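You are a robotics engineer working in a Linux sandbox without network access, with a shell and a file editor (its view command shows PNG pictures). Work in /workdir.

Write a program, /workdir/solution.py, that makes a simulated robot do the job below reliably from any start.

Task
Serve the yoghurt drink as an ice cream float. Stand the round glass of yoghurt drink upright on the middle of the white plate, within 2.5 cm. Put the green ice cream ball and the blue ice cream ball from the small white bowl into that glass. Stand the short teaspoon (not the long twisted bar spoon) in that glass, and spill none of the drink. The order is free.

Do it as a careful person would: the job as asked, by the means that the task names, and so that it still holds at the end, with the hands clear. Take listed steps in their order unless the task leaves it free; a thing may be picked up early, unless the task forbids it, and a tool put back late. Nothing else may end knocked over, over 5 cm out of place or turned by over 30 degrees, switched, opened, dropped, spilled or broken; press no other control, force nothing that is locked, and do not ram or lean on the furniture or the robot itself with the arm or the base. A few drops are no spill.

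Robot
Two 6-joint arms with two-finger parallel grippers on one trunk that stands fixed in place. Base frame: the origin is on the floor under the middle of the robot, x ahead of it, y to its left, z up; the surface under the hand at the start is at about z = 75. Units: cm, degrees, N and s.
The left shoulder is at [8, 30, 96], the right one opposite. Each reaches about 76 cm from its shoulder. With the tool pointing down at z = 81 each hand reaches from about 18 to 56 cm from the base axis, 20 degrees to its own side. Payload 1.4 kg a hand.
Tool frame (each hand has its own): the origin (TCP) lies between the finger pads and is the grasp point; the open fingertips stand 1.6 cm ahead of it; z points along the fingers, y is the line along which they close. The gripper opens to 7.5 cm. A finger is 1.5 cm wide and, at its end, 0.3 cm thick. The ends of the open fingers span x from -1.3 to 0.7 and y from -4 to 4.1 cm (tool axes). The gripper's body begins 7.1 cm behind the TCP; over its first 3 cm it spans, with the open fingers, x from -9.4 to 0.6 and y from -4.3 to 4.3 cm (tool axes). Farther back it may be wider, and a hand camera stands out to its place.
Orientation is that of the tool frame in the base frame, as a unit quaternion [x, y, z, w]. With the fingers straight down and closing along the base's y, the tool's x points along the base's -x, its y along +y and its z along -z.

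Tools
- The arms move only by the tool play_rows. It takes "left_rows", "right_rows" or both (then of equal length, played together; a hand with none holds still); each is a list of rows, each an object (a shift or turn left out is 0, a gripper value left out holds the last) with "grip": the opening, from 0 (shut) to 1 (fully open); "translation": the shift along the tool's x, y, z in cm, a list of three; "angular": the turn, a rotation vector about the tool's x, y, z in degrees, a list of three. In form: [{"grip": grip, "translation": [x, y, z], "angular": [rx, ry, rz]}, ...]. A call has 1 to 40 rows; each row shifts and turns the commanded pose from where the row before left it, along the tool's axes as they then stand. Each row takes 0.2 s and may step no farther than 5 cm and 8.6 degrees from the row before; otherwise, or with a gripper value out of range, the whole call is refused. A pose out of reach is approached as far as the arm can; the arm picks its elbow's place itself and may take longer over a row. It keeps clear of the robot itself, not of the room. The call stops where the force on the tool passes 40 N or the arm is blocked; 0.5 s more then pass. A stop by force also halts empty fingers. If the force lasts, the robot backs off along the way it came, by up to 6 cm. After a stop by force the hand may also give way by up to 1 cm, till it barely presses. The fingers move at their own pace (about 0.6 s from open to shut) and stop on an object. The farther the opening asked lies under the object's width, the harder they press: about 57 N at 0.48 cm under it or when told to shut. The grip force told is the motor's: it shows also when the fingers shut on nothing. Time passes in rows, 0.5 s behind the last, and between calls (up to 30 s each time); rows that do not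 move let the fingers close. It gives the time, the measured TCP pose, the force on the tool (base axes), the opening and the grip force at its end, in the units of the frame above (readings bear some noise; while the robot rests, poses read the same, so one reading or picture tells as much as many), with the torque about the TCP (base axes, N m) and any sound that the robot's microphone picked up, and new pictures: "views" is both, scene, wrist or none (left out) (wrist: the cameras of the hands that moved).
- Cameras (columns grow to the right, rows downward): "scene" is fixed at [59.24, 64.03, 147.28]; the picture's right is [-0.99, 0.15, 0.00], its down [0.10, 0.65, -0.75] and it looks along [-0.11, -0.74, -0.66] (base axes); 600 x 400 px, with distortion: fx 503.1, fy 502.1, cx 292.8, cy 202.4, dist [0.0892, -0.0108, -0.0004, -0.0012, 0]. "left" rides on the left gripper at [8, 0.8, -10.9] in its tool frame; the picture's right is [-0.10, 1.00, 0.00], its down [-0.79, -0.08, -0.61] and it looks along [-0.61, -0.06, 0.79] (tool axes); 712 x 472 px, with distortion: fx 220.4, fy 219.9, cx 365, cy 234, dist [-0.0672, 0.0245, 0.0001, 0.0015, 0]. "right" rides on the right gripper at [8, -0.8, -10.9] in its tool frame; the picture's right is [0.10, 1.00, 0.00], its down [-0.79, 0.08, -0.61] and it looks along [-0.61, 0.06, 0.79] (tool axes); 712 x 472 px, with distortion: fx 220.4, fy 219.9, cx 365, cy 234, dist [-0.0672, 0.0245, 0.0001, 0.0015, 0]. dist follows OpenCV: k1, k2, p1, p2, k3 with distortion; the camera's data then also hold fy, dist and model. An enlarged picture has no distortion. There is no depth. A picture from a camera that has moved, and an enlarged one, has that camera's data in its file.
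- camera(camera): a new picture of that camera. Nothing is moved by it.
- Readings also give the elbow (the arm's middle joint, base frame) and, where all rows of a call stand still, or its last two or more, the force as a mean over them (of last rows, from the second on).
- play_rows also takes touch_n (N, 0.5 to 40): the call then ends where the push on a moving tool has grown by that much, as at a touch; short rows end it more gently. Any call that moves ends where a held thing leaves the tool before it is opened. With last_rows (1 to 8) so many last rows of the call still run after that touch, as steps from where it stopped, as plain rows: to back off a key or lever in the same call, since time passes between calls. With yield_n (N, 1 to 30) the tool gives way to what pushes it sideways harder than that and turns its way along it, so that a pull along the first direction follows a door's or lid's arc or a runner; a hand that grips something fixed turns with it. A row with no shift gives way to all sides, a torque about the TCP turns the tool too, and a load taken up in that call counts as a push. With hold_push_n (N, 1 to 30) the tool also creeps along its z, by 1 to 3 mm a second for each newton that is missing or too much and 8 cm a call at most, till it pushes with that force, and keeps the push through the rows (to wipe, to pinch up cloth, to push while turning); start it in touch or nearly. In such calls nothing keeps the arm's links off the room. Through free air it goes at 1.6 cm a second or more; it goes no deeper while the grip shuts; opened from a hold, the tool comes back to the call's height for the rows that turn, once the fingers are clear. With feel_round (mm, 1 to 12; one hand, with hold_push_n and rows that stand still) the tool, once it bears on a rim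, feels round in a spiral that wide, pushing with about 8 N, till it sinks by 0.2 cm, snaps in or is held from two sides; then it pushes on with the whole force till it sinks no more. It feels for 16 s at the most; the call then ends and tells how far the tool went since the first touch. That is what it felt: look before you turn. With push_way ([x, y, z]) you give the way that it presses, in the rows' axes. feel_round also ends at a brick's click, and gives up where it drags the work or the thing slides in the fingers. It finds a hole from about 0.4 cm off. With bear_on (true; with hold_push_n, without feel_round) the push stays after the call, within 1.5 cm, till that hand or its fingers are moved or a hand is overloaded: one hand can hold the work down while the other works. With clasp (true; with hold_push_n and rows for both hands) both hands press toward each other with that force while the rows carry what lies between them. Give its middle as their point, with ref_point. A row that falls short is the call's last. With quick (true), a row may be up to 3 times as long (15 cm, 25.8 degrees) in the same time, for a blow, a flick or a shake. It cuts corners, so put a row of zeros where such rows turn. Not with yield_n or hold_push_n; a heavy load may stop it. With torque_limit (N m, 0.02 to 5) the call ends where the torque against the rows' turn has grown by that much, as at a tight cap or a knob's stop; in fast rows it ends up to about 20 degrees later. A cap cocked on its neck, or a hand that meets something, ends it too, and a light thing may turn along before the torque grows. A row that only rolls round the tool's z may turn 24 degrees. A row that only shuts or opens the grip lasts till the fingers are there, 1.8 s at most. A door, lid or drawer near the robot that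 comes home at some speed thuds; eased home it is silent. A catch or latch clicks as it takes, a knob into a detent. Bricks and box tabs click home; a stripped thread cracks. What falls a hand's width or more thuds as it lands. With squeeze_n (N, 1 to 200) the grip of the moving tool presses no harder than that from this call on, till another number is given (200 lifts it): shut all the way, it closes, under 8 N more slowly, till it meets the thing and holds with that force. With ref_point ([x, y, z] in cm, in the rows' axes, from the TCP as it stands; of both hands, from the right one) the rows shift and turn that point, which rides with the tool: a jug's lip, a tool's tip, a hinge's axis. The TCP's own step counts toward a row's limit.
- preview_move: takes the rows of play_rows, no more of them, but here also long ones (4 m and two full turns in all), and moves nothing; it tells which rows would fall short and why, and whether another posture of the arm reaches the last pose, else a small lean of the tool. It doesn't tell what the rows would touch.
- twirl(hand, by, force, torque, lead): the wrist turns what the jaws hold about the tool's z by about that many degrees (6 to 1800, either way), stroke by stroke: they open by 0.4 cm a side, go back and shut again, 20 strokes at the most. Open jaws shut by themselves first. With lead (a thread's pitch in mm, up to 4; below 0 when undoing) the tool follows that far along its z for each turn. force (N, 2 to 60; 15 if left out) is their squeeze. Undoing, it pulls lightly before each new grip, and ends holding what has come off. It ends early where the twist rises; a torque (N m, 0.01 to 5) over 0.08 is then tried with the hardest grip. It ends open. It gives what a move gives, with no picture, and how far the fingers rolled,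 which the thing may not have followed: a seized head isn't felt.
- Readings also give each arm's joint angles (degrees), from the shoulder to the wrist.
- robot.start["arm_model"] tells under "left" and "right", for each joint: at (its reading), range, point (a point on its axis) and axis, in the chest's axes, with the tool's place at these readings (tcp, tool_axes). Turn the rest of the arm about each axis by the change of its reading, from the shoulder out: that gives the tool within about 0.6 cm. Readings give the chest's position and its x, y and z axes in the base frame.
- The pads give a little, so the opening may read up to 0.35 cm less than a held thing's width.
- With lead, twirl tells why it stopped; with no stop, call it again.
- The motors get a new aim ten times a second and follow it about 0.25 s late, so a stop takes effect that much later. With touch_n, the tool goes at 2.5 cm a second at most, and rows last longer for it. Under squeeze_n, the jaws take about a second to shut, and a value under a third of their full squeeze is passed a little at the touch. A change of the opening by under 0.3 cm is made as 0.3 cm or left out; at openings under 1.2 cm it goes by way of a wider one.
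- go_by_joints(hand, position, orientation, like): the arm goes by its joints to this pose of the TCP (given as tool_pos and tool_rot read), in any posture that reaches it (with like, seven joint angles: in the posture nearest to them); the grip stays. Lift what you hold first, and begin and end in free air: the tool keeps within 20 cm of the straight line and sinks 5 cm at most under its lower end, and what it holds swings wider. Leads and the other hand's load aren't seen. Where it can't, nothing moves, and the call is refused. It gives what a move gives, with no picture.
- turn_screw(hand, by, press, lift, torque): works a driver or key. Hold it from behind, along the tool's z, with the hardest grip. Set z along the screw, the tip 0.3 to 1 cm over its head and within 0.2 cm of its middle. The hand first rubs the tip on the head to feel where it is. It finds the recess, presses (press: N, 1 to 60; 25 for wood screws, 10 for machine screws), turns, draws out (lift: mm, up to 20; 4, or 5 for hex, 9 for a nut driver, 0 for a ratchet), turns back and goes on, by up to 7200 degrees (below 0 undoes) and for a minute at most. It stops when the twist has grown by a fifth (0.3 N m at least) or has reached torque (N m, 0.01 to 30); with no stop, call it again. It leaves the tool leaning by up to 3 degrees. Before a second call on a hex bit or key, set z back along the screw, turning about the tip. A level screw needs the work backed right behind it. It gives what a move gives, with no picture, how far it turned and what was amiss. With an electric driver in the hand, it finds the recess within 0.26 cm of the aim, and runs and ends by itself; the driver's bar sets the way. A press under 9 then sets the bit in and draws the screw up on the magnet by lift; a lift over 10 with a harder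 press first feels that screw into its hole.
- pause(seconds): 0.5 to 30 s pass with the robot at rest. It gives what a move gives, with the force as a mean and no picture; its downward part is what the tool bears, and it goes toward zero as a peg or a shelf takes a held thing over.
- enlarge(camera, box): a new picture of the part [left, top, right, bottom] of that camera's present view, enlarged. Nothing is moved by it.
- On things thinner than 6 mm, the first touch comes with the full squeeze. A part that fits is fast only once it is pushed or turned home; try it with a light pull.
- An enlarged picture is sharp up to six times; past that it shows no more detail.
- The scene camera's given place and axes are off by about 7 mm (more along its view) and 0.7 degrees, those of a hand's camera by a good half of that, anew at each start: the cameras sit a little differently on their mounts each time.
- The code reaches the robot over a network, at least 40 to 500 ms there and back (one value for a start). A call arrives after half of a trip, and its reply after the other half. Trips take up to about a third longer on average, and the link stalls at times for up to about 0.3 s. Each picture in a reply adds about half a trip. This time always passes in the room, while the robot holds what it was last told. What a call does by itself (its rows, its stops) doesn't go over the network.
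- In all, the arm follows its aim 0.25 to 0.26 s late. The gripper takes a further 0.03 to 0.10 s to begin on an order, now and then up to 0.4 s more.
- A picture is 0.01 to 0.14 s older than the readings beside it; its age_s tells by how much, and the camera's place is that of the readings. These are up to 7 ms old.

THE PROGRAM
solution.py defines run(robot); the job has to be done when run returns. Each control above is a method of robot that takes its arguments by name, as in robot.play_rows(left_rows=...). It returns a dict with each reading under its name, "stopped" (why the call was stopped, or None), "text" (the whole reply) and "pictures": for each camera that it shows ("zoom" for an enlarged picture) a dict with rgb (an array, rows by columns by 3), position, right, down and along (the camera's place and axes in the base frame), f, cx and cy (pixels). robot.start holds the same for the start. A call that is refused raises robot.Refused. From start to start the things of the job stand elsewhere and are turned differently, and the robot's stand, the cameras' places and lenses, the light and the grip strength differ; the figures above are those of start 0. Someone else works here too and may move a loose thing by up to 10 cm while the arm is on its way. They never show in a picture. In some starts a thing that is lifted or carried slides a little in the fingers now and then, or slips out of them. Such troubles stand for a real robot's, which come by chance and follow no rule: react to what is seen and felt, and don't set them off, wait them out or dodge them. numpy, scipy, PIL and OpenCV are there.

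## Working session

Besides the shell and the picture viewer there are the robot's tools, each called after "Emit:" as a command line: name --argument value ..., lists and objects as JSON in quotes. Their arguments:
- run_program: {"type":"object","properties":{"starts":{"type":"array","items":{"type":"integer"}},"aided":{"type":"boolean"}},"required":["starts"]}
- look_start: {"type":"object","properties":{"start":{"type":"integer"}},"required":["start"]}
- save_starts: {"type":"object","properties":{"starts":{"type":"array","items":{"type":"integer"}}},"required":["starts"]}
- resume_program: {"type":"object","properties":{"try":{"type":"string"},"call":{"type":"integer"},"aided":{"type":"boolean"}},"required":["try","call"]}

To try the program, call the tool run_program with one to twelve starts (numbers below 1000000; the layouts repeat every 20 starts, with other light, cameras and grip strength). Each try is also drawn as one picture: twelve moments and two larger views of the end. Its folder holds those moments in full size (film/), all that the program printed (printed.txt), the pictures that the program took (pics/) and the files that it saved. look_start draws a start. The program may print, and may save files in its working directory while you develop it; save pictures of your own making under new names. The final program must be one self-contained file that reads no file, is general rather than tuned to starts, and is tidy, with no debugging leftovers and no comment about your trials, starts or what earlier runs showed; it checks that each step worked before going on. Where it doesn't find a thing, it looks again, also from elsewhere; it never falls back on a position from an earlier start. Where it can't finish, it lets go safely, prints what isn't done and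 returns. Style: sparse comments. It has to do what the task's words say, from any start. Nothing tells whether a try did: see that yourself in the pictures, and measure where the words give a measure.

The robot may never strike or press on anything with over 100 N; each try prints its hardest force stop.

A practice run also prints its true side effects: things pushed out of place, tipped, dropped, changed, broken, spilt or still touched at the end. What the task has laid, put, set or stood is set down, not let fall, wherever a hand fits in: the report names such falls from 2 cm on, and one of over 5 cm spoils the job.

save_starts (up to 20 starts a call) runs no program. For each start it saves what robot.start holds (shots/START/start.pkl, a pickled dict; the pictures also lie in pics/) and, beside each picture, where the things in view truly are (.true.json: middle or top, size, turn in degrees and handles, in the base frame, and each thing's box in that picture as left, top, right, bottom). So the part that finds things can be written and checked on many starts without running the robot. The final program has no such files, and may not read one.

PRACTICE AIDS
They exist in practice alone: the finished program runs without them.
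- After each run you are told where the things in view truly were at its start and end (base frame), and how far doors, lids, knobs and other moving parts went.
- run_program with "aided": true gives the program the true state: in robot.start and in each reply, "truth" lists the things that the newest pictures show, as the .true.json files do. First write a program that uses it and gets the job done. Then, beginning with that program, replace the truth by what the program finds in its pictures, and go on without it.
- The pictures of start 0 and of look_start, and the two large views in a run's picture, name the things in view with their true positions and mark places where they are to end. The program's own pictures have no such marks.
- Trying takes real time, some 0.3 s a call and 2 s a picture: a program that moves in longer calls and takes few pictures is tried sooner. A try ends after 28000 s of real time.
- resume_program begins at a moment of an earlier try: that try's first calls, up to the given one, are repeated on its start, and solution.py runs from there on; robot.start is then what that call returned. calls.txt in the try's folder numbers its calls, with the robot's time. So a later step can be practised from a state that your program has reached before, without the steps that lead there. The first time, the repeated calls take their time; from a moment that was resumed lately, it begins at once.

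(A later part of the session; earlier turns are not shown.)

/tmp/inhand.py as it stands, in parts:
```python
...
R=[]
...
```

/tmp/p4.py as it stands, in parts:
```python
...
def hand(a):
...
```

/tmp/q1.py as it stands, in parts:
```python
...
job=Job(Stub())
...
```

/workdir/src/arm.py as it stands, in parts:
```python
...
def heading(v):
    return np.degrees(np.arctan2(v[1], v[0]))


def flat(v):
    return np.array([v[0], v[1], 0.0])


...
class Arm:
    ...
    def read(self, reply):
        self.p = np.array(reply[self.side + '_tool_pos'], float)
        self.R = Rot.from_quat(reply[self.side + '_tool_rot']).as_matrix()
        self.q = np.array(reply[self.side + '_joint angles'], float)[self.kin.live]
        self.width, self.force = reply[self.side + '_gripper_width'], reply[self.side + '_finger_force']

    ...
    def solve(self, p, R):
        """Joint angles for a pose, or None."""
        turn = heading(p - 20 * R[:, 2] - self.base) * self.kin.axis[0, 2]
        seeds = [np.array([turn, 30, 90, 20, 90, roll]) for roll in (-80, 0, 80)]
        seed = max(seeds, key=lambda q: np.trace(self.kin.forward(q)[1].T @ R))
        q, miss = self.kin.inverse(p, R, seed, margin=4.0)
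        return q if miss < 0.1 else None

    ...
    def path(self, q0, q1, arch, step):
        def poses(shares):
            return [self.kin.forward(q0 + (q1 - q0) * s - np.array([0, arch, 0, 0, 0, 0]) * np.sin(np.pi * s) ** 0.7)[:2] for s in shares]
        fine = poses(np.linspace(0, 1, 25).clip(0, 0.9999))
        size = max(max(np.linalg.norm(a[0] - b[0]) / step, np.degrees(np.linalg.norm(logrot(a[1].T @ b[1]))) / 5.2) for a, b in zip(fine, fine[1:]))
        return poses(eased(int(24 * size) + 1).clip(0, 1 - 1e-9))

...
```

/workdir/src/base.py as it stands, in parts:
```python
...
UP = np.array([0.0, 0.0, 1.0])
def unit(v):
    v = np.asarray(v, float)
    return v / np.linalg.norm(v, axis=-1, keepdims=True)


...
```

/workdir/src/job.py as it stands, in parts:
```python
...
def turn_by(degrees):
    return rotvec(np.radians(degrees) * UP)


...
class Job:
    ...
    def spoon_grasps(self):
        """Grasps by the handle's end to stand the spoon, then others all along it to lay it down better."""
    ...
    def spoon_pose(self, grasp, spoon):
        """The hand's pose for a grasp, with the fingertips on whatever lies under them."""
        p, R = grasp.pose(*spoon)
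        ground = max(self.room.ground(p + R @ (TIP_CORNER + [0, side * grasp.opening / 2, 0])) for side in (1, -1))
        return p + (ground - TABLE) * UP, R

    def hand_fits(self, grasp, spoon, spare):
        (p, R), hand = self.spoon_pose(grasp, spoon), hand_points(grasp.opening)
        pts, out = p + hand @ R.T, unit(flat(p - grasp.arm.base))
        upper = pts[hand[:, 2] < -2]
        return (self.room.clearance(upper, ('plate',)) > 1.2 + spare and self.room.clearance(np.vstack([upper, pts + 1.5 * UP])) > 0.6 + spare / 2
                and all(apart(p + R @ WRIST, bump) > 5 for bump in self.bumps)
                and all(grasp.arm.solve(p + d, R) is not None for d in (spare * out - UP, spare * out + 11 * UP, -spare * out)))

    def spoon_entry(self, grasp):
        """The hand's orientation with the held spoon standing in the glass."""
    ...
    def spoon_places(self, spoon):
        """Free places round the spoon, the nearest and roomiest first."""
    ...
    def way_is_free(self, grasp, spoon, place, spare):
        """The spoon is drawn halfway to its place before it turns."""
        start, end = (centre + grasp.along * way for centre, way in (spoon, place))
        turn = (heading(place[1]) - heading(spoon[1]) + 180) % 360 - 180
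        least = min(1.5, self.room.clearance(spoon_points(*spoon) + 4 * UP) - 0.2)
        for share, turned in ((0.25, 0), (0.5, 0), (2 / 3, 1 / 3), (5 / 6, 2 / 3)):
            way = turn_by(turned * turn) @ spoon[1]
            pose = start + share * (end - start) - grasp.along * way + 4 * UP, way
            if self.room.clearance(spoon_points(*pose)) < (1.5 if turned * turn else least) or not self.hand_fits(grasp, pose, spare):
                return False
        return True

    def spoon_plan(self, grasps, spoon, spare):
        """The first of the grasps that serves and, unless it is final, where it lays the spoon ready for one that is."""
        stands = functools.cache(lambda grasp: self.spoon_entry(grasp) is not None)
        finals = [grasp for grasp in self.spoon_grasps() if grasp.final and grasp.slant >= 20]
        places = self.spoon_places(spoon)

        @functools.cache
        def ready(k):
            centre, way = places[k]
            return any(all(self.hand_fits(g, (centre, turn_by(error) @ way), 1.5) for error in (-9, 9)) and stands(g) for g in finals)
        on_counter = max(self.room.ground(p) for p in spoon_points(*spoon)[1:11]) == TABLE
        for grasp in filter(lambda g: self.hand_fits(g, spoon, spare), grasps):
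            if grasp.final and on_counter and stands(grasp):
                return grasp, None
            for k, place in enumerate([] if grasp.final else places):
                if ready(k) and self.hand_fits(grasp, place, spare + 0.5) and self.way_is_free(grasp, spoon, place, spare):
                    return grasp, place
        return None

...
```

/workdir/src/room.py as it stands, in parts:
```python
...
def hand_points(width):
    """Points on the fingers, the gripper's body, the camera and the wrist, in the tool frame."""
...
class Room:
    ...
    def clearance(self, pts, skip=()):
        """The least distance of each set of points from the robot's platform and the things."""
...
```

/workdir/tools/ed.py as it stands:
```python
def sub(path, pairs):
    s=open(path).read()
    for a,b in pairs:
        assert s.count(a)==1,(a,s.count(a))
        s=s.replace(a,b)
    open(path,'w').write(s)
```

```bash
cd /workdir && cat src/arm.py src/room.py
```

```text
FOLDED = np.array([0, 5, 88, 80, 90, 0.0])
OPEN, BALL_OPENING, BALL_CAGE, PAD_STIFFNESS = 7.5, 3.6, 2.9, 330
WIDTHS = {'glass': (5.5, 7.35), 'green': (1.2, 2.9), 'blue': (1.2, 2.9), 'spoon': (0.09, 3.05)}
TITLES = {'glass': 'the glass', 'green': 'the green ball', 'blue': 'the blue ball', 'spoon': 'the teaspoon', 'plate': 'the plate', 'bowl': 'the bowl'}


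class Trouble(Exception):
    """An attempt did not work out; the step may be tried again."""


class Halted(Trouble):
    """A move ended short of its aim."""


class Missing(Trouble):
    """A thing shows nowhere."""


def heading(v):
    return np.degrees(np.arctan2(v[1], v[0]))


def flat(v):
    return np.array([v[0], v[1], 0.0])


def eased(count):
    s = np.arange(1, count + 1) / count
    return 0.5 * s + 0.25 * (1 - np.cos(np.pi * s))


class Arm:
    """aim is the commanded pose; p and R are the pose as read, which trails it. lens is the camera in the tool frame."""

    def __init__(self, robot, side):
        start = robot.start
        self.robot, self.side = robot, side
        self.kin = Kinematics(start['arm_model'][side], start['chest position'], start['chest axes'])
        self.base, self.parked, self.held, self.took = self.kin.point[0], False, None, None
        self.read(start)
        self.aim, self.aim_R = self.p, self.R
        self.lens = View(start['pictures'][side])
        self.lens.p, self.lens.R = self.R.T @ (self.lens.p - self.p), self.R.T @ self.lens.R
        self.mount = {'p': self.lens.p, 'R': self.lens.R, 'error': np.zeros(4), 'score': 0.0}
        self.calibrate(start['pictures'][side])

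    def read(self, reply):
        self.p = np.array(reply[self.side + '_tool_pos'], float)
        self.R = Rot.from_quat(reply[self.side + '_tool_rot']).as_matrix()
        self.q = np.array(reply[self.side + '_joint angles'], float)[self.kin.live]
        self.width, self.force = reply[self.side + '_gripper_width'], reply[self.side + '_finger_force']

    def calibrate(self, pic):
        error, score = Look(pic, dict(self.mount, error=np.zeros(4)), self.width).mount_error()
        if score > max(self.mount['score'], 0.4):
            self.mount.update(error=error, score=score)

    def look(self):
        pic = self.robot.camera(camera=self.side)['pictures'][self.side]
        if self.width > OPEN - 0.1 and self.mount['score'] < 0.85:
            self.calibrate(pic)
        return Look(pic, self.mount, self.width)

    def close_up(self, look, pts):
        """The part of the last look that shows pts, enlarged."""
        px, size = look.project(pts), np.array(look.rgb.shape[1::-1])
        half = np.minimum((np.ptp(px, axis=0) / size).max().clip(0.17) * size / 2, size / 2 - 1)
        middle = ((px.min(0) + px.max(0)) / 2).clip(half, size - 1 - half)
        reply = self.robot.enlarge(camera=self.side, box=np.r_[middle - half, middle + half].astype(int).tolist())
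        return Look(reply['pictures']['zoom'], self.mount, self.width).tilted(logrot(look.tool @ self.R.T)[:2])

    def send(self, poses, grip=None, **options):
        rows, p, R = [], self.aim, self.aim_R
        for p1, R1 in poses:
            rows.append({'translation': (R.T @ (p1 - p)).tolist(), 'angular': np.degrees(logrot(R.T @ R1)).tolist()})
            p, R = p1, R1
        if grip is not None:
            rows[0]['grip'] = min(grip / OPEN, 1.0)
        try:
            reply = self.robot.play_rows(**{self.side + '_rows': rows}, **options)
        except self.robot.Refused as refusal:
            raise Trouble(f'the {self.side} arm was refused a move: {refusal}')
        self.read(reply)
        log_move(self, reply, p, R, len(rows))  #D
        self.aim, self.aim_R, self.parked = p, R, False
        if reply['stopped']:
            self.settle(reply['stopped'])
        if 'out of reach' in reply['text'] and self.held != 'glass':
            if np.linalg.norm(p - self.p) > 2.5 or np.linalg.norm(logrot(R.T @ self.R)) > 0.15:
                self.settle('it fell short')
            self.aim, self.aim_R = self.p, self.R

    def settle(self, why):
        """After a stop the robot aims at the pose that it has."""
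        self.read(self.robot.pause(seconds=1.0))
        self.aim, self.aim_R = self.p, self.R
        raise Halted(f'the {self.side} arm halted: {why}')

    def play(self, poses, grip=None, **options):
        for i in range(0, len(poses), 40):
            self.send(poses[i:i + 40], grip, **options)
            if self.held and not self.holds(self.held):
                self.held = None
                raise Trouble(f'the {self.side} hand lost its load')
            lag = self.p - self.aim
            if self.held != 'glass' and max(lag[2], np.hypot(*lag[:2])) > 2.4:
                self.relax()
                raise Halted(f'the {self.side} hand met something')

    def line(self, by, R, step, turn):
        w = np.zeros(3) if R is None else logrot(self.aim_R.T @ R)
        count = max(1, int(np.ceil(max(np.linalg.norm(by) / step, np.degrees(np.linalg.norm(w)) / turn))))
        return [(self.aim + np.asarray(by) * s, self.aim_R @ rotvec(w * s)) for s in eased(count)]

    def shift(self, by, R=None, step=1.5, turn=4.0, grip=None):
        self.play(self.line(by, R, step, turn), grip)

    def relax(self):
        """Takes the command back to where the hand is, so that it no longer presses."""
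        self.send(self.line(self.p - self.aim, self.R, 1.0, 3.0))

    def grip(self, width, wait=0, **options):
        self.play([(self.aim, self.aim_R)] * (1 + wait), grip=width, **options)

    def holds(self, name):
        """A ball is held so lightly that the fingers may not feel it; then the camera tells."""
        return WIDTHS[name][0] < self.width < WIDTHS[name][1] and (self.force > 0.35 or name in BALLS and self.look().in_hand(name))

    def seize(self, name, squeeze):
        """A halt while the fingers close tells nothing; their readings afterwards do."""
        before, self.held = self.width, None
        with contextlib.suppress(Halted):
            self.grip(0, wait=5, squeeze_n=squeeze)
        if not self.holds(name):
            self.grip(before, wait=2)
            raise Trouble(f'{TITLES[name]} was missed')
        self.held, self.took = name, (self.p, self.R)

    def ease(self):
        """Grips anew, by position, till the fingers press moderately: a squeeze limit alone is loose on thin things."""
        name, width, self.held = self.held, self.width + self.force / PAD_STIFFNESS, None
        with contextlib.suppress(Halted):
            for _ in range(3):
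                if self.force > 22:
                    self.grip(width + 0.45, wait=1, squeeze_n=200)
                    self.grip(max(width - 0.14, 0), wait=4)
        self.seize(name, max(self.force, 8))

    def pinch(self, name):
        """Closes on a ball in short steps, since the fingers dent it at the end of a longer one."""
        for gap, widest in ((0.15, 2.28), (0.1, 2.28), (0.1, 2.4)):
            with contextlib.suppress(Halted):
                self.grip(2 * BALL_R + gap, squeeze_n=200)
                self.grip(2 * BALL_R - 0.07, wait=2, squeeze_n=1)
            if self.force > 0.55 and WIDTHS[name][0] < self.width < widest:
                self.held, self.took = name, (self.p, self.R)
                return
            self.grip(BALL_CAGE, squeeze_n=200)
        raise Trouble(f'{TITLES[name]} was missed')

    def release(self, by):
        self.held = None
        self.grip(self.width + by, wait=3)

    def rise(self, height=13.0):
        """Goes straight up or, where the joints do not allow that, up by the shoulder."""
        by = (TABLE + height - self.p[2]) * UP
        if by[2] < 1:
            return
        q = self.joints()
        if self.kin.inverse(self.aim + by, self.aim_R, q, margin=1.0)[1] < 0.5:
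            return self.shift(by, step=1.0)
        raised = [q - np.array([0, angle, 0, 0, 0, 0]) for angle in range(2, 40, 2)]
        self.play(self.path(q, min(raised, key=lambda r: abs(self.kin.forward(r)[0][2] - TABLE - height)), 0, 1.2))

    def reach(self, p, step=1.5, within=0.15):
        """Goes straight till the reading is at p, without winding the command far past it."""
        self.shift(p - self.p, step=step)
        for _ in range(3):
            if np.linalg.norm(p - self.p) < within or np.linalg.norm(self.aim + p - 2 * self.p) > 1.7:
                break
            self.shift(p - self.p, step=step)

    def lower(self, xy, lowest, step=0.4, gently=False):
        """Goes down over xy till the hand bears on something (True) or is at lowest."""
        light, firm = (-0.3, 0.9) if self.held == 'glass' or gently else (0.6, 1.4)
        stalls, moving = 0, False
        for _ in range(int((self.p[2] - lowest) / step) + 14):
            if self.p[2] < lowest:
                break
            before = self.p[2]
            self.shift(np.r_[np.clip(0.6 * (xy[:2] - self.p[:2]), -0.4, 0.4) * (stalls == 0), -step], step=0.3)
            followed, lag = before - self.p[2] > 0.4 * step, self.p[2] - self.aim[2]
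            moving, stalls = moving or followed, 0 if followed else stalls + 1
            if lag > firm or (lag > light and stalls >= (4 if not moving else 1 if gently else 2)):
                return True
        return False

    def solve(self, p, R):
        """Joint angles for a pose, or None."""
        turn = heading(p - 20 * R[:, 2] - self.base) * self.kin.axis[0, 2]
        seeds = [np.array([turn, 30, 90, 20, 90, roll]) for roll in (-80, 0, 80)]
        seed = max(seeds, key=lambda q: np.trace(self.kin.forward(q)[1].T @ R))
        q, miss = self.kin.inverse(p, R, seed, margin=4.0)
        return q if miss < 0.1 else None

    def joints(self):
        return self.kin.inverse(self.aim, self.aim_R, self.q, margin=0.0)[0]

    def path(self, q0, q1, arch, step):
        def poses(shares):
            return [self.kin.forward(q0 + (q1 - q0) * s - np.array([0, arch, 0, 0, 0, 0]) * np.sin(np.pi * s) ** 0.7)[:2] for s in shares]
        fine = poses(np.linspace(0, 1, 25).clip(0, 0.9999))
        size = max(max(np.linalg.norm(a[0] - b[0]) / step, np.degrees(np.linalg.norm(logrot(a[1].T @ b[1]))) / 5.2) for a, b in zip(fine, fine[1:]))
        return poses(eased(int(24 * size) + 1).clip(0, 1 - 1e-9))

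    def swing(self, q, body, step=3.0, **options):
        """Goes by the joints, arching the way till body (tool-frame points) stays above the things on the counter."""
        if self.parked:
            self.fold(q[0])
        for arch in (0, 5, 10, 15, 20):
            poses = self.path(self.joints(), q, arch, step)
            heights = [(p + body @ R.T)[:, 2].min() for p, R in poses]
            if min(heights) >= min(TABLE + 12, heights[0] - 0.3, heights[-1] - 0.3):
                break
        self.play(poses, **options)

    def fold(self, turn=None):
        q = self.joints()
        folded = np.r_[q[0], FOLDED[1:]]
        if np.abs(q - folded).max() > 12:
            self.parked = False
            self.swing(folded, hand_points(self.width))
        if turn is not None and abs(turn - q[0]) > 2:
            self.play(self.path(self.joints(), np.r_[turn, FOLDED[1:]], 0, 3.0))
        self.parked = False

    def park(self):
        if not self.parked:
            self.fold(-50)
            self.parked = True


CLUTTER_H = 11.0
PROFILES = {
    'plate': np.array([[0, PLATE_FLOOR], [4.3, PLATE_FLOOR], [PLATE_R - 0.2, PLATE_H], [PLATE_R, PLATE_H]]),
    'bowl': np.array([[0, BOWL_FLOOR], [3.2, BOWL_FLOOR], [3.7, 1.3], [4.5, 2.3], [5.1, 3.5], [BOWL_R - 0.35, BOWL_H], [BOWL_R, BOWL_H]]),
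    'glass': np.array([[0, DRINK_H], [2.9, DRINK_H], [2.95, 9.2], [3.3, 9.2], [4.1, 4.0]]),
    'ball': np.array([[0, BALL_R], [0.6, 1.05], [1.05, 0.6], [BALL_R, 0]])}


def box_points(x, y, z):
    return np.stack(np.meshgrid(x, y, z), -1).reshape(-1, 3)


def hand_points(width):
    """Points on the fingers, the gripper's body, the camera and the wrist, in the tool frame."""
    depth = np.array([0, 0.4, 0.8, 1.3, 1.8, 2.3, 2.9, 3.5, 4.2, 5, 6, 7.7])
    thick = np.interp(depth, [0, 2.7, 7.7], [0.25, 0.7, 2.6])
    fingers = [np.c_[0.65 - part * (1.25 + 0.85 * depth), side * (width / 2 + thick), 1.6 - depth] for part in (0, 0.5, 1) for side in (1, -1)]
    return np.vstack(fingers + [box_points(np.linspace(-9.4, 0.6, 5), np.linspace(-4.4, 4.4, 5), [-7.1, -10]),
                                box_points([-8, -1], [-3.5, 3.5], [-14, -19, -24, -28]),
                                box_points([7, 8.7, 10.4], [-2.2, 0, 2.2], [-10.2, -13.4]), box_points([1, 4], [-1.5, 1.5], [-13, -16])])


def glass_points():
    return np.vstack([circle(z, r, 16)[:, :3] for z, r in ((0, 2.9), (0.8, 3.7), (3, 4.15), (6, 3.8), (9.3, 3.4))])


def spoon_points(centre, way):
    side = np.cross(UP, way)
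    return np.vstack([centre + np.linspace(-7, 7, 12)[:, None] * way, centre + 4.8 * way + 1.45 * side, centre + 4.8 * way - 1.45 * side])


def distance_table(profile):
    r, z = np.meshgrid(np.arange(0, 25, 0.05), np.arange(-5, 25, 0.05), indexing='ij')
    inside = z < np.interp(r, *profile.T, right=-9)
    return 0.05 * (distance_transform_edt(~inside) - distance_transform_edt(inside))


class Room:
    """Where things were last seen, and how far points are from them."""

    def __init__(self):
        self.at = {}
        self.tables = {kind: distance_table(profile) for kind, profile in PROFILES.items()}
        self.clutter = None

    def ground(self, p):
        tops = [self.at[n][2] + np.interp(np.linalg.norm(flat(p - self.at[n])), *PROFILES[n].T, right=-9) for n in ('plate', 'bowl') if n in self.at]
        return max(tops + [TABLE])

    def gap(self, pts, name):
        d, table = pts - self.at[name], self.tables[name if name in PROFILES else 'ball']
        i, j = np.hypot(d[..., 0], d[..., 1]) / 0.05, (d[..., 2] + 5) / 0.05
        return table[i.clip(0, table.shape[0] - 1).astype(int), j.clip(0, table.shape[1] - 1).astype(int)].min(-1)

    def clearance(self, pts, skip=()):
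        """The least distance of each set of points from the robot's platform and the things."""
        gaps = [np.linalg.norm(pts - pts.clip(*PLATFORM), axis=-1).min(-1) - 0.5]
        gaps += [self.gap(pts, name) for name in self.at if name not in skip]
        if self.clutter is not None and 'clutter' not in skip:
            corner, cell, distance = self.clutter
            i, j = np.moveaxis(((pts[..., :2] - corner) / cell).clip(0, np.array(distance.shape) - 1).astype(int), -1, 0)
            gaps.append(np.maximum(distance[i, j], pts[..., 2] - TABLE - CLUTTER_H).min(-1))
        return np.min(gaps, axis=0)

    def map_clutter(self, looks, centre, way):
        """Takes whatever shows round the spoon, and is neither bare counter nor known, for a tall thing."""
        shown = free = False
        for look in looks:
            plan = Plan.around(look, centre, 26, 0.25)
            img, seen = plan.layer(TABLE)
            bare = plan.plain(img) > 0.84
            for name, radius, height in (('plate', PLATE_R, PLATE_H), ('bowl', BOWL_R, BOWL_H), ('glass', 4, 9.2)):
                for z in np.linspace(0, height, 4) if name in self.at else ():
                    scale = (look.p[2] - TABLE) / max(look.p[2] - TABLE - z, 3)
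                    bare |= plan.distance(look.p + scale * (self.at[name] - look.p)) < radius * scale + 2.5
            for spot in spoon_points(centre, way):
                bare |= plan.distance(spot) < 2.0
            busy = cv2.morphologyEx((seen & ~bare).astype(np.uint8), cv2.MORPH_CLOSE, np.ones((5, 5), np.uint8)) > 0
            shown, free = shown | seen, free | (seen & ~busy)
        busy = (shown & ~free & (plan.x[:, None] > PLATFORM[1, 0] + 3)).astype(np.uint8)
        busy = cv2.morphologyEx(busy, cv2.MORPH_OPEN, cv2.getStructuringElement(cv2.MORPH_ELLIPSE, (17, 17)), borderValue=0)
        self.clutter = (np.array([plan.x[0], plan.y[0]]), plan.cell, distance_transform_edt(busy == 0) * plan.cell) if busy.any() else None

    def shift_clutter(self, by):
        if self.clutter is not None:
            self.clutter[0][:] += by[:2]
```

```bash
cd /workdir && cat /tmp/q1.py; echo ------; cat /tmp/q2.py; echo ------; cat /tmp/q3.py; echo -----; cat src/e11.py; cat tools/resume.sh
```

```text
import sys,time; sys.path.insert(0,'/workdir/tools')
from util import *
import functools
mods('base','find','fit','see','arm','room','job')
import util
util.log=lambda *a: None
class Stub: start=pickle.load(open('/workdir/shots/0/start.pkl','rb'))
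job=Job(Stub())
def case(run,n,plate,spoon,yaw,bowl=None):
    job.room.clutter=pickle.load(open(f'/workdir/runs/{run}/clutter{n}.pkl','rb')) if n else None
    job.room.at={'plate':np.r_[plate,75.],'glass':np.r_[plate,75.6]}
    job.arms[0].parked=True; job.arms[1].parked=False
    sp=(np.r_[spoon,75.],turn_by(yaw)[:,0]); t=time.time()
    try:
        g,pl=job.spoon_plan(job.spoon_grasps(),sp,0.6); print(run,n,g.arm.side,g[1:],pl and (pl[0],round(heading(pl[1]))),round(time.time()-t,1),'s')
    except Trouble as e: print(run,n,e,round(time.time()-t,1))
if __name__=='__main__':
    for n in (124,128,132): case('043_start128',n,(31,-16.6),(36.9,21.5),-78)
    for n in sorted(int(f.split('clutter')[1][:-4]) for f in glob.glob('/workdir/runs/043_start121/clutter*'))[1:3]: case('043_start121',n,(39.5,-8),(47.2,12.7),-72)
    case('043_start120',None,(34.6,2.9),(38.3,7.7),144)
------
exec(open('/tmp/q1.py').read().split("if __name__")[0])
job.room.clutter=None
for c,h,pl in (((28.82,6.14),-54,(25.7,3.1)),((50.62,9.83),-143,(46.5,14.2)),((29.25,-14.56),-176,(34,-10)),((33.88,-1.14),-159,(31,3.1)),((46.43,-2.93),-7,(39.3,-7.4)),((37.67,-12.56),-118,(34,-10))):
    job.room.at={'plate':np.r_[pl,75.],'glass':np.r_[pl,75.6]}
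    sp=(np.r_[c,75.],turn_by(h)[:,0])
    rows=[]
    for g in job.spoon_grasps():
        (p,R),hand=job.spoon_pose(g,sp),hand_points(g.opening); pts=p+hand@R.T; up=pts[hand[:,2]<-2]
        a,b=job.room.clearance(up,('plate',)),job.room.clearance(np.vstack([up,pts+1.5*UP]))
        if a>0: rows.append((round(float(min(a-1.2,2*(b-0.6))),1),round(float(a),1),round(float(b),1),g.arm.side[0],g[1:5],g.arm.solve(p,R) is not None, bool(job.hand_fits(g,sp,0.2))))
    print(c,h,pl); rows.sort(reverse=True)
    print('  best any',rows[:2]); print('  best reachable',[r for r in rows if r[5]][:3])
------
import os; os.environ['OMP_NUM_THREADS']='1'; os.environ['OPENBLAS_NUM_THREADS']='1'
exec(open('/tmp/q1.py').read().split("def case")[0])
from multiprocessing import Pool
def world(s):
    T=truth(s); pl=np.array(T['side plate']['centre'][:2])
    job.room.at={'plate':np.r_[pl,75.],'glass':np.r_[pl,75.6]}
    if 'small bowl' in T: job.room.at['bowl']=np.r_[T['small bowl']['centre'][:2],75.]
    circles=[]
    if 'mug' in T:
        c=np.array(T['mug']['centre'][:2]); w=turn_by(T['mug']['yaw'])[:2,0]; circles+=[(c-1.9*w,3.9),(c+3*w,1),(c+4.7*w,1)]
    if 'tall glass' in T: circles.append((np.array(T['tall glass']['centre'][:2]),3.2))
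    if 'paper straw' in T: circles.append((np.array(T['paper straw']['centre'][:2]),3.5))
    return T,pl,circles
def one(k):
    rng=np.random.default_rng(k); s=k%20; T,pl,circles=world(s); job.room.clutter=None
    for _ in range(1000):
        a=rng.uniform(0,2*np.pi); d=np.array([np.cos(a),np.sin(a)])
        if MODE=='plate':
            c=np.r_[pl+rng.uniform(4,11)*d,75]; way=turn_by(rng.uniform(0,360))[:,0]
            pts=spoon_points(c,way)
            if np.hypot(*(pts[:,:2]-pl).T).min()>3.6 and pts[:,0].min()>16: break
        else:
            c=np.r_[T['teaspoon']['centre'][:2]+rng.uniform(5,10)*d,75]; way=turn_by(T['teaspoon']['yaw']+rng.uniform(-8,8))[:,0]
            pts=spoon_points(c,way)
            if np.hypot(*(pts[:,:2]-pl).T).min()>8.8 and all(np.hypot(*(pts[:,:2]-q).T).min()>r+0.8 for q,r in circles) and c[0]>17: break
    x,y=np.arange(-26,26,.25)+c[0],np.arange(-26,26,.25)+c[1]; dist=lambda q: np.hypot(x[:,None]-q[0],y-q[1])
    busy=np.zeros((len(x),len(y)),bool)
    for q,r in circles:
        for e in (0,1.5,3): busy|=dist(q+[e,0])<r+0.7
    for p in pts: busy&=dist(p)>2
    job.room.clutter=(np.array([x[0],y[0]]),.25,distance_transform_edt(~busy)*.25) if busy.any() else None
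    job.arms[0].parked=True; job.arms[1].parked=False; t=time.time()
    for spare in (0.6,0.25):
        plan=job.spoon_plan(job.spoon_grasps(),(c,way),spare)
        if plan: g=plan[0]; return k,spare,g.arm.side,g[1:],c,heading(way),pl,time.time()-t
    return k,None,None,None,c,heading(way),pl,time.time()-t
MODE=sys.argv[1]
if __name__=='__main__':
    with Pool(2) as p: R=p.map(one,range(int(sys.argv[2])),1)
    from collections import Counter
    print(Counter((r[1],r[3] and ('final' if r[3][4] else r[3][0])) for r in R), 'time',np.percentile([r[-1] for r in R],[50,90,100]))
    for r in R:
        if r[1] is None: print(r[0],r[4][:2],round(r[5]),'plate',r[6],round(r[7]))
-----


def run(robot):
    now = robot.start
    robot = Spy(robot)
    robot.start = START
    job = Job(robot)
    for arm in job.arms:
        arm.read(now)
        arm.aim, arm.aim_R = arm.p, arm.R
    job.arms[0].parked = True
    job.room.at = {'plate': np.r_[PLATE, 75.], 'glass': np.r_[PLATE, 75.6], 'bowl': np.r_[BOWL, 75.]}
    job.done, job.brought = {'glass', 'green', 'blue'}, {'glass', 'green', 'blue'}
    job.last_seen['spoon'] = np.r_[SEEN, 75.]
    job.survey = job.arms[1].rise
    print(job.serve())
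    robot.done()
#!/bin/bash
# resume.sh start plate bowl seen : dev build with the saved start embedded
cd /workdir/src
{ cat base.py find.py fit.py see.py arm.py room.py dev.py job.py
python3 - <<P
import pickle,zlib,base64
s=pickle.load(open('/workdir/shots/$1/start.pkl','rb'))
s={k:v for k,v in s.items() if k!='truth'}
print('import zlib, base64')
print('START = pickle.loads(zlib.decompress(base64.b64decode(%r)))'%base64.b64encode(zlib.compress(pickle.dumps(s))))
print('PLATE, BOWL, SEEN = ($2), ($3), ($4)')
P
cat e11.py; } > ../solution.py
ls -la ../solution.py
```

```bash
cd /workdir && cat > /tmp/q4.py <<'E'
exec(open('/tmp/q1.py').read().split("def case")[0])
job.room.clutter=None
pl=(34.6,2.8)
job.room.at={'plate':np.r_[pl,75.],'glass':np.r_[pl,75.6],'bowl':np.r_[34,-24,75.]}
job.arms[0].parked=True; job.arms[1].parked=False
sp=(np.r_[38.6,7.1,75.],turn_by(145)[:,0])
places=job.spoon_places(sp); print(len(places))
stands=functools.cache(lambda g: job.spoon_entry(g) is not None)
finals=[g for g in job.spoon_grasps() if g.final and g.slant>=20]
@functools.cache
def ready(k):
    c,w=places[k]
    return any(all(job.hand_fits(g,(c,turn_by(e)@w),1.5) for e in (-9,9)) and stands(g) for g in finals)
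for g in job.spoon_grasps():
    if job.hand_fits(g,sp,0.25):
        n1=[k for k in range(len(places)) if job.hand_fits(g,places[k],0.75)]
        n2=[k for k in n1 if ready(k)]
        n3=[k for k in n2 if job.way_is_free(g,sp,places[k],0.25)]
        n4=[k for k in n1 if job.way_is_free(g,sp,places[k],0.25)]
        print(g.arm.side,g[1:],len(n1),len(n2),len(n3),len(n4),flush=True)
E
time timeout 550 python3 /tmp/q4.py
```

```text
222
right (-3.9, 24, 1, -11, False) 10 0 0 0
right (-3.9, 24, 1, -18, False) 16 0 0 0
right (-5.5, 24, 1, -18, False) 20 0 0 1
real	0m5.528s
user	0m5.559s
sys	0m0.112s
```

```bash
cd /workdir && cat > /tmp/q5.py <<'E'
exec(open('/tmp/q4.py').read().split("places=job")[0])
rows=[]
for g in job.spoon_grasps():
    (p,R),hand=job.spoon_pose(g,sp),hand_points(g.opening); pts=p+hand@R.T; up=pts[hand[:,2]<-2]
    a,b=job.room.clearance(up,('plate',)),job.room.clearance(np.vstack([up,pts+1.5*UP]))
    out=unit(flat(p-g.arm.base))
    ik=[g.arm.solve(p+d,R) is not None for d in (0*UP,0.25*out-UP,0.25*out+11*UP,0.25*out+6*UP,-0.25*out)]
    if ik[0]: rows.append((round(float(min(a-1.2,2*(b-0.6))),2),round(float(a),2),round(float(b),2),g.arm.side[0],g[1:5],ik))
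rows.sort(reverse=True)
for r in rows[:30]: print(r)
E
time timeout 550 python3 /tmp/q5.py; sed -n 1,40p src/base.py
```

```text
(1.01, 3.19, 1.11, 'r', (-5.5, 24, 1, -11), [True, True, False, True, True])
(0.6, 3.0, 0.9, 'r', (-5.5, 24, 1, -18), [True, True, True, True, True])
(0.45, 1.65, 1.14, 'r', (-3.9, 24, 1, -11), [True, True, True, True, True])
(0.3, 1.5, 1.01, 'r', (-3.9, 15, 1, 0), [True, True, False, False, True])
(0.3, 1.5, 0.93, 'r', (-3.9, 24, 1, -18), [True, True, True, True, True])
(0.1, 1.3, 1.01, 'r', (-3.9, 12, 1, 0), [True, True, False, False, True])
(0.1, 1.3, 1.01, 'l', (-3.9, 12, 1, 0), [True, False, False, False, True])
(0.05, 1.25, 0.75, 'r', (-5.5, -24, -1, 0), [True, True, False, False, True])
(-0.05, 1.15, 0.98, 'r', (-3.9, 10, 1, 0), [True, True, False, False, True])
(-0.05, 1.15, 0.98, 'l', (-3.9, 10, 1, 0), [True, True, False, False, True])
(-0.27, 0.93, 0.8, 'l', (4.8, -24, 1, 18), [True, True, True, True, True])
(-0.39, 0.81, 0.81, 'r', (-3.9, 12, 1, -11), [True, True, True, True, True])
(-0.58, 0.62, 0.41, 'r', (-5.5, -24, -1, -11), [True, True, True, True, True])
(-0.6, 0.6, 0.6, 'r', (-3.9, 12, 1, -18), [True, True, True, True, True])
(-0.8, 1.0, 0.2, 'r', (4.8, 24, -1, 0), [True, True, False, True, True])
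(-0.86, 0.34, 0.29, 'r', (-5.5, -24, -1, -18), [True, True, True, True, True])
(-0.9, 0.7, 0.15, 'r', (4.8, 24, -1, -11), [True, True, True, True, True])
(-0.9, 0.6, 0.15, 'r', (4.8, 24, -1, -18), [True, True, True, True, True])
(-0.93, 0.27, 0.27, 'l', (4.8, -12, 1, 18), [True, True, True, True, True])
(-1.0, 0.86, 0.1, 'l', (-1, 12, 1, 18), [True, True, False, False, True])
(-1.0, 0.2, 0.15, 'r', (4.8, 12, -1, 0), [True, True, True, True, True])
(-1.1, 0.8, 0.05, 'l', (1.5, -24, 1, 18), [True, True, True, True, True])
(-1.1, 0.65, 0.05, 'l', (1.5, -12, 1, 18), [True, True, True, True, True])
(-1.1, 0.6, 0.05, 'l', (1.5, 12, 1, 18), [True, True, False, True, True])
(-1.1, 0.6, 0.05, 'l', (1.5, 0, 1, 18), [True, True, True, True, True])
(-1.15, 0.05, 0.05, 'l', (4.8, -24, 1, 11), [True, True, True, True, True])
(-1.3, 0.6, -0.05, 'l', (-1, 0, 1, 18), [True, True, True, True, True])
(-1.3, 0.3, -0.05, 'l', (-1, 12, 1, 11), [True, True, False, False, True])
(-1.3, 0.2, -0.05, 'l', (1.5, -24, 1, 11), [True, True, True, True, True])
(-1.4, 0.4, -0.1, 'l', (-1, -12, 1, 18), [True, True, True, True, True])
"""Serves the yoghurt drink as an ice cream float: the glass onto the plate, then both balls and the teaspoon into it.

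Things are found in the pictures by their shape and colour, and measured anew by the hand's camera as it closes in.
Lengths are in cm, in the base frame.
"""
import contextlib
import copy
import functools
import itertools
from typing import NamedTuple

import numpy as np
import cv2
from scipy.ndimage import distance_transform_edt, map_coordinates
from scipy.spatial.transform import Rotation as Rot

UP = np.array([0.0, 0.0, 1.0])


def unit(v):
    v = np.asarray(v, float)
    return v / np.linalg.norm(v, axis=-1, keepdims=True)


def rotvec(v):
    return Rot.from_rotvec(v).as_matrix()


def logrot(R):
    return Rot.from_matrix(R).as_rotvec()


def tool_frame(yaw, pitch, roll=0.0):
    """Fingers down, pitched outward by pitch toward the heading yaw, then rolled about them."""
    down = np.diag([-1.0, 1.0, -1.0])
    return Rot.from_euler('ZY', [yaw, -pitch], degrees=True).as_matrix() @ down @ rotvec([0, 0, np.radians(roll)])


class View:
    def __init__(self, pic):
real	0m8.359s
user	0m8.469s
sys	0m0.091s
```

```bash
cd /workdir && cat > /tmp/e.py <<'E'
import sys; sys.path.insert(0,'/workdir/tools')
from ed import sub
sub('/workdir/src/job.py',[
("    def hand_fits(self, grasp, spoon, spare):","    def hand_fits(self, grasp, spoon, spare, rise=11):"),
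("spare * out + 11 * UP, -spare * out)))","spare * out + rise * UP, -spare * out)))"),
("or not self.hand_fits(grasp, pose, spare):","or not self.hand_fits(grasp, pose, spare, 1):"),
("self.hand_fits(grasp, place, spare + 0.5) and","self.hand_fits(grasp, place, spare + 0.5, 5) and"),
])
E
python3 /tmp/e.py && sed -i 's/job.hand_fits(g,places\[k\],0.75)/job.hand_fits(g,places[k],0.75,5)/' /tmp/q4.py && time python3 /tmp/q4.py
```

```text
222
right (-3.9, 24, 1, -11, False) 13 0 0 0
right (-3.9, 24, 1, -18, False) 19 0 0 9
right (-5.5, 24, 1, -18, False) 22 0 0 7
real	0m5.734s
user	0m5.822s
sys	0m0.112s
```

```bash
cd /workdir && cat > /tmp/e.py <<'E'
import sys; sys.path.insert(0,'/workdir/tools')
from ed import sub
sub('/workdir/src/job.py',[
('''        """The first of the grasps that serves and, unless it is final, where it lays the spoon ready for one that is."""
        stands = functools.cache(lambda grasp: self.spoon_entry(grasp) is not None)
''','''        """The first grasp that serves and, unless it is final, where it lays the spoon: ready for one that is, or at least free."""
        stands = functools.cache(lambda grasp: self.spoon_entry(grasp) is not None)
        fits = functools.cache(lambda grasp: self.hand_fits(grasp, spoon, spare))
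'''),
('''        for grasp in filter(lambda g: self.hand_fits(g, spoon, spare), grasps):
            if grasp.final and on_counter and stands(grasp):
                return grasp, None
            for k, place in enumerate([] if grasp.final else places):
                if ready(k) and self.hand_fits(grasp, place, spare + 0.5, 5) and self.way_is_free(grasp, spoon, place, spare):
                    return grasp, place
''','''        for anywhere, grasp in itertools.product((False, True), grasps):
            if grasp.final and on_counter and fits(grasp) and stands(grasp):
                return grasp, None
            for k, place in enumerate(places if fits(grasp) and not grasp.final else []):
                if (anywhere or ready(k)) and self.hand_fits(grasp, place, spare + 0.5, 5) and self.way_is_free(grasp, spoon, place, spare):
                    return grasp, place
'''),
])
E
python3 /tmp/e.py && cat > /tmp/q6.py <<'E'
exec(open('/tmp/q4.py').read().split("places=job")[0])
for _ in range(4):
    t=time.time()
    plan=job.spoon_plan(job.spoon_grasps(),sp,0.6) or job.spoon_plan(job.spoon_grasps(),sp,0.25)
    g,place=plan; print(g.arm.side,g[1:],place and (place[0],heading(place[1])),time.time()-t)
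    if place is None: break
    sp=place
E
python3 /tmp/q6.py; time timeout 500 python3 /tmp/q3.py plate 60
```

```text
right (-5.5, 24, 1, -18, False) (array([42.6, 15.1, 75. ]), np.float64(125.00000000000001)) 4.72986626625061
left (-1, 0, 1, 0, False) (array([46.6, 23.1, 75. ]), np.float64(85.00000000000001)) 1.895878553390503
left (-3.9, 25, 1, 0, True) None 0.5292224884033203
Counter({(None, None): 17, (0.6, -1): 16, (0.6, -3.9): 10, (0.6, 1.5): 8, (0.6, 4.8): 4, (0.6, -5.5): 2, (0.25, -5.5): 2, (0.25, -1): 1}) time [1.19 4.8  7.34]
6 [28.82  6.14] -54 plate [25.7  3.1] 1
9 [50.62  9.83] -143 plate [46.5 14.2] 1
10 [30.65  1.01] -62 plate [25.4  2.5] 1
11 [ 29.25 -14.56] -176 plate [ 34. -10.] 1
17 [33.88 -1.14] -159 plate [31.   3.1] 6
21 [46.43 -2.93] -7 plate [39.3 -7.4] 2
22 [23.2  -0.78] 32 plate [26.8 -4.8] 1
25 [57.19 -3.25] 44 plate [47.7 -2.7] 2
26 [23.46 -6.33] -163 plate [25.7  3.1] 1
31 [ 37.67 -12.56] -118 plate [ 34. -10.] 1
37 [28.55 -5.18] 25 plate [31.   3.1] 1
44 [48.57 -1.96] 146 plate [44.4 -6. ] 2
46 [25.6  -7.06] 180 plate [25.7  3.1] 1
47 [ 41.22 -16.26] 167 plate [41.7 -7. ] 1
48 [ 24.88 -11.  ] -175 plate [ 31.1 -16.3] 3
56 [40.58 -1.97] -7 plate [41.2  2.1] 5
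57 [28.07 -3.56] -57 plate [31.   3.1] 1
real	0m59.530s
user	1m55.452s
sys	0m0.095s
```

```bash
cd /workdir && tools/resume.sh 120 "34.6,2.8" "34,-24" "30.7,11.3"
```

```text
-rw-r--r-- 1 agent agent 2244108 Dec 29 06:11 ../solution.py
```

Emit:
resume_program --try "043_start120" --call 186

```text
start 120: the program ran to its end; ended at 515 s after 121 calls; force stops 0; side effects: none; picture: runs/048_start120/film.png
truly, at the start (base frame, cm): round glass middle [70.2, -5.9, 79.6], turned -90.0 degrees; side plate middle [34.6, 2.8, 76.0], turned 99.0 degrees; green ice cream ball middle [33.0, -26.0, 76.7], turned -90.0 degrees; blue ice cream ball middle [35.0, -22.0, 76.7], turned -90.0 degrees; teaspoon middle [36.2, 20.2, 75.7], turned 24.0 degrees; glass top [70.2, -5.9, 75.4], turned -90.0 degrees; mug middle [42.0, 34.5, 79.7], turned 110.0 degrees; small bowl middle [34.0, -24.0, 77.3], turned -90.0 degrees; tall glass middle [44.0, 45.0, 82.5], turned -90.0 degrees; paper straw middle [42.3, 53.1, 85.8], turned -84.0 degrees; paper straw middle [43.5, 53.5, 85.8], turned -50.0 degrees; paper straw middle [44.3, 54.1, 85.8], turned -37.0 degrees; paper straw middle [44.7, 54.8, 85.8], turned -26.0 degrees; paper straw middle [39.5, 58.0, 85.8], turned 145.0 degrees; paper straw middle [45.0, 55.7, 85.8], turned -14.0 degrees; paper straw middle [40.2, 58.6, 85.8], turned 134.0 degrees
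truly, at the end (base frame, cm): round glass middle [34.3, 2.9, 80.2], turned -60.0 degrees; side plate middle [34.7, 2.7, 76.0], turned 101.0 degrees; green ice cream ball middle [35.8, 1.5, 78.6], turned -130.0 degrees; teaspoon middle [35.0, 2.2, 81.8], turned 137.0 degrees; bar spoon middle [38.0, -50.0, 75.4], turned -90.0 degrees; mug middle [42.0, 34.5, 79.7], turned 110.0 degrees; small bowl middle [34.0, -23.9, 77.3], turned -89.0 degrees; opened yoghurt bottle middle [56.5, 25.0, 79.9], turned 80.0 degrees; crumpled foil lid middle [60.1, 18.2, 75.3], turned -38.0 degrees; window handle middle [9.6, -79.9, 128.7], turned to 0.0 degrees (shut 0.0, open 90.0); foil lid of the white yoghurt bottle middle [72.9, 6.0, 84.6]; white yoghurt bottle middle [72.6, 5.9, 79.9], turned 110.0 degrees
truly, parts that move: window handle turns from 0 (shut) to 90 (open) degrees: 0 at the start, 0 to 0 on the way, 0 at the end; syrup pump slides from 0 (shut) to 13 (open) mm: -0 at the start, -0 to -0 on the way, -0 at the end; kitchen scale tare button slides from 0 (shut) to 2 (open) mm: -0 at the start, -0 to -0 on the way, -0 at the end; cold key of the frother slides from 0 (shut) to 2 (open) mm: -0 at the start, -0 to -0 on the way, -0 at the end
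[]
[121 514s] spent {'play_rows': (101, 820), 'camera': (19, 32), 'enlarge': (1, 4)} 899
```

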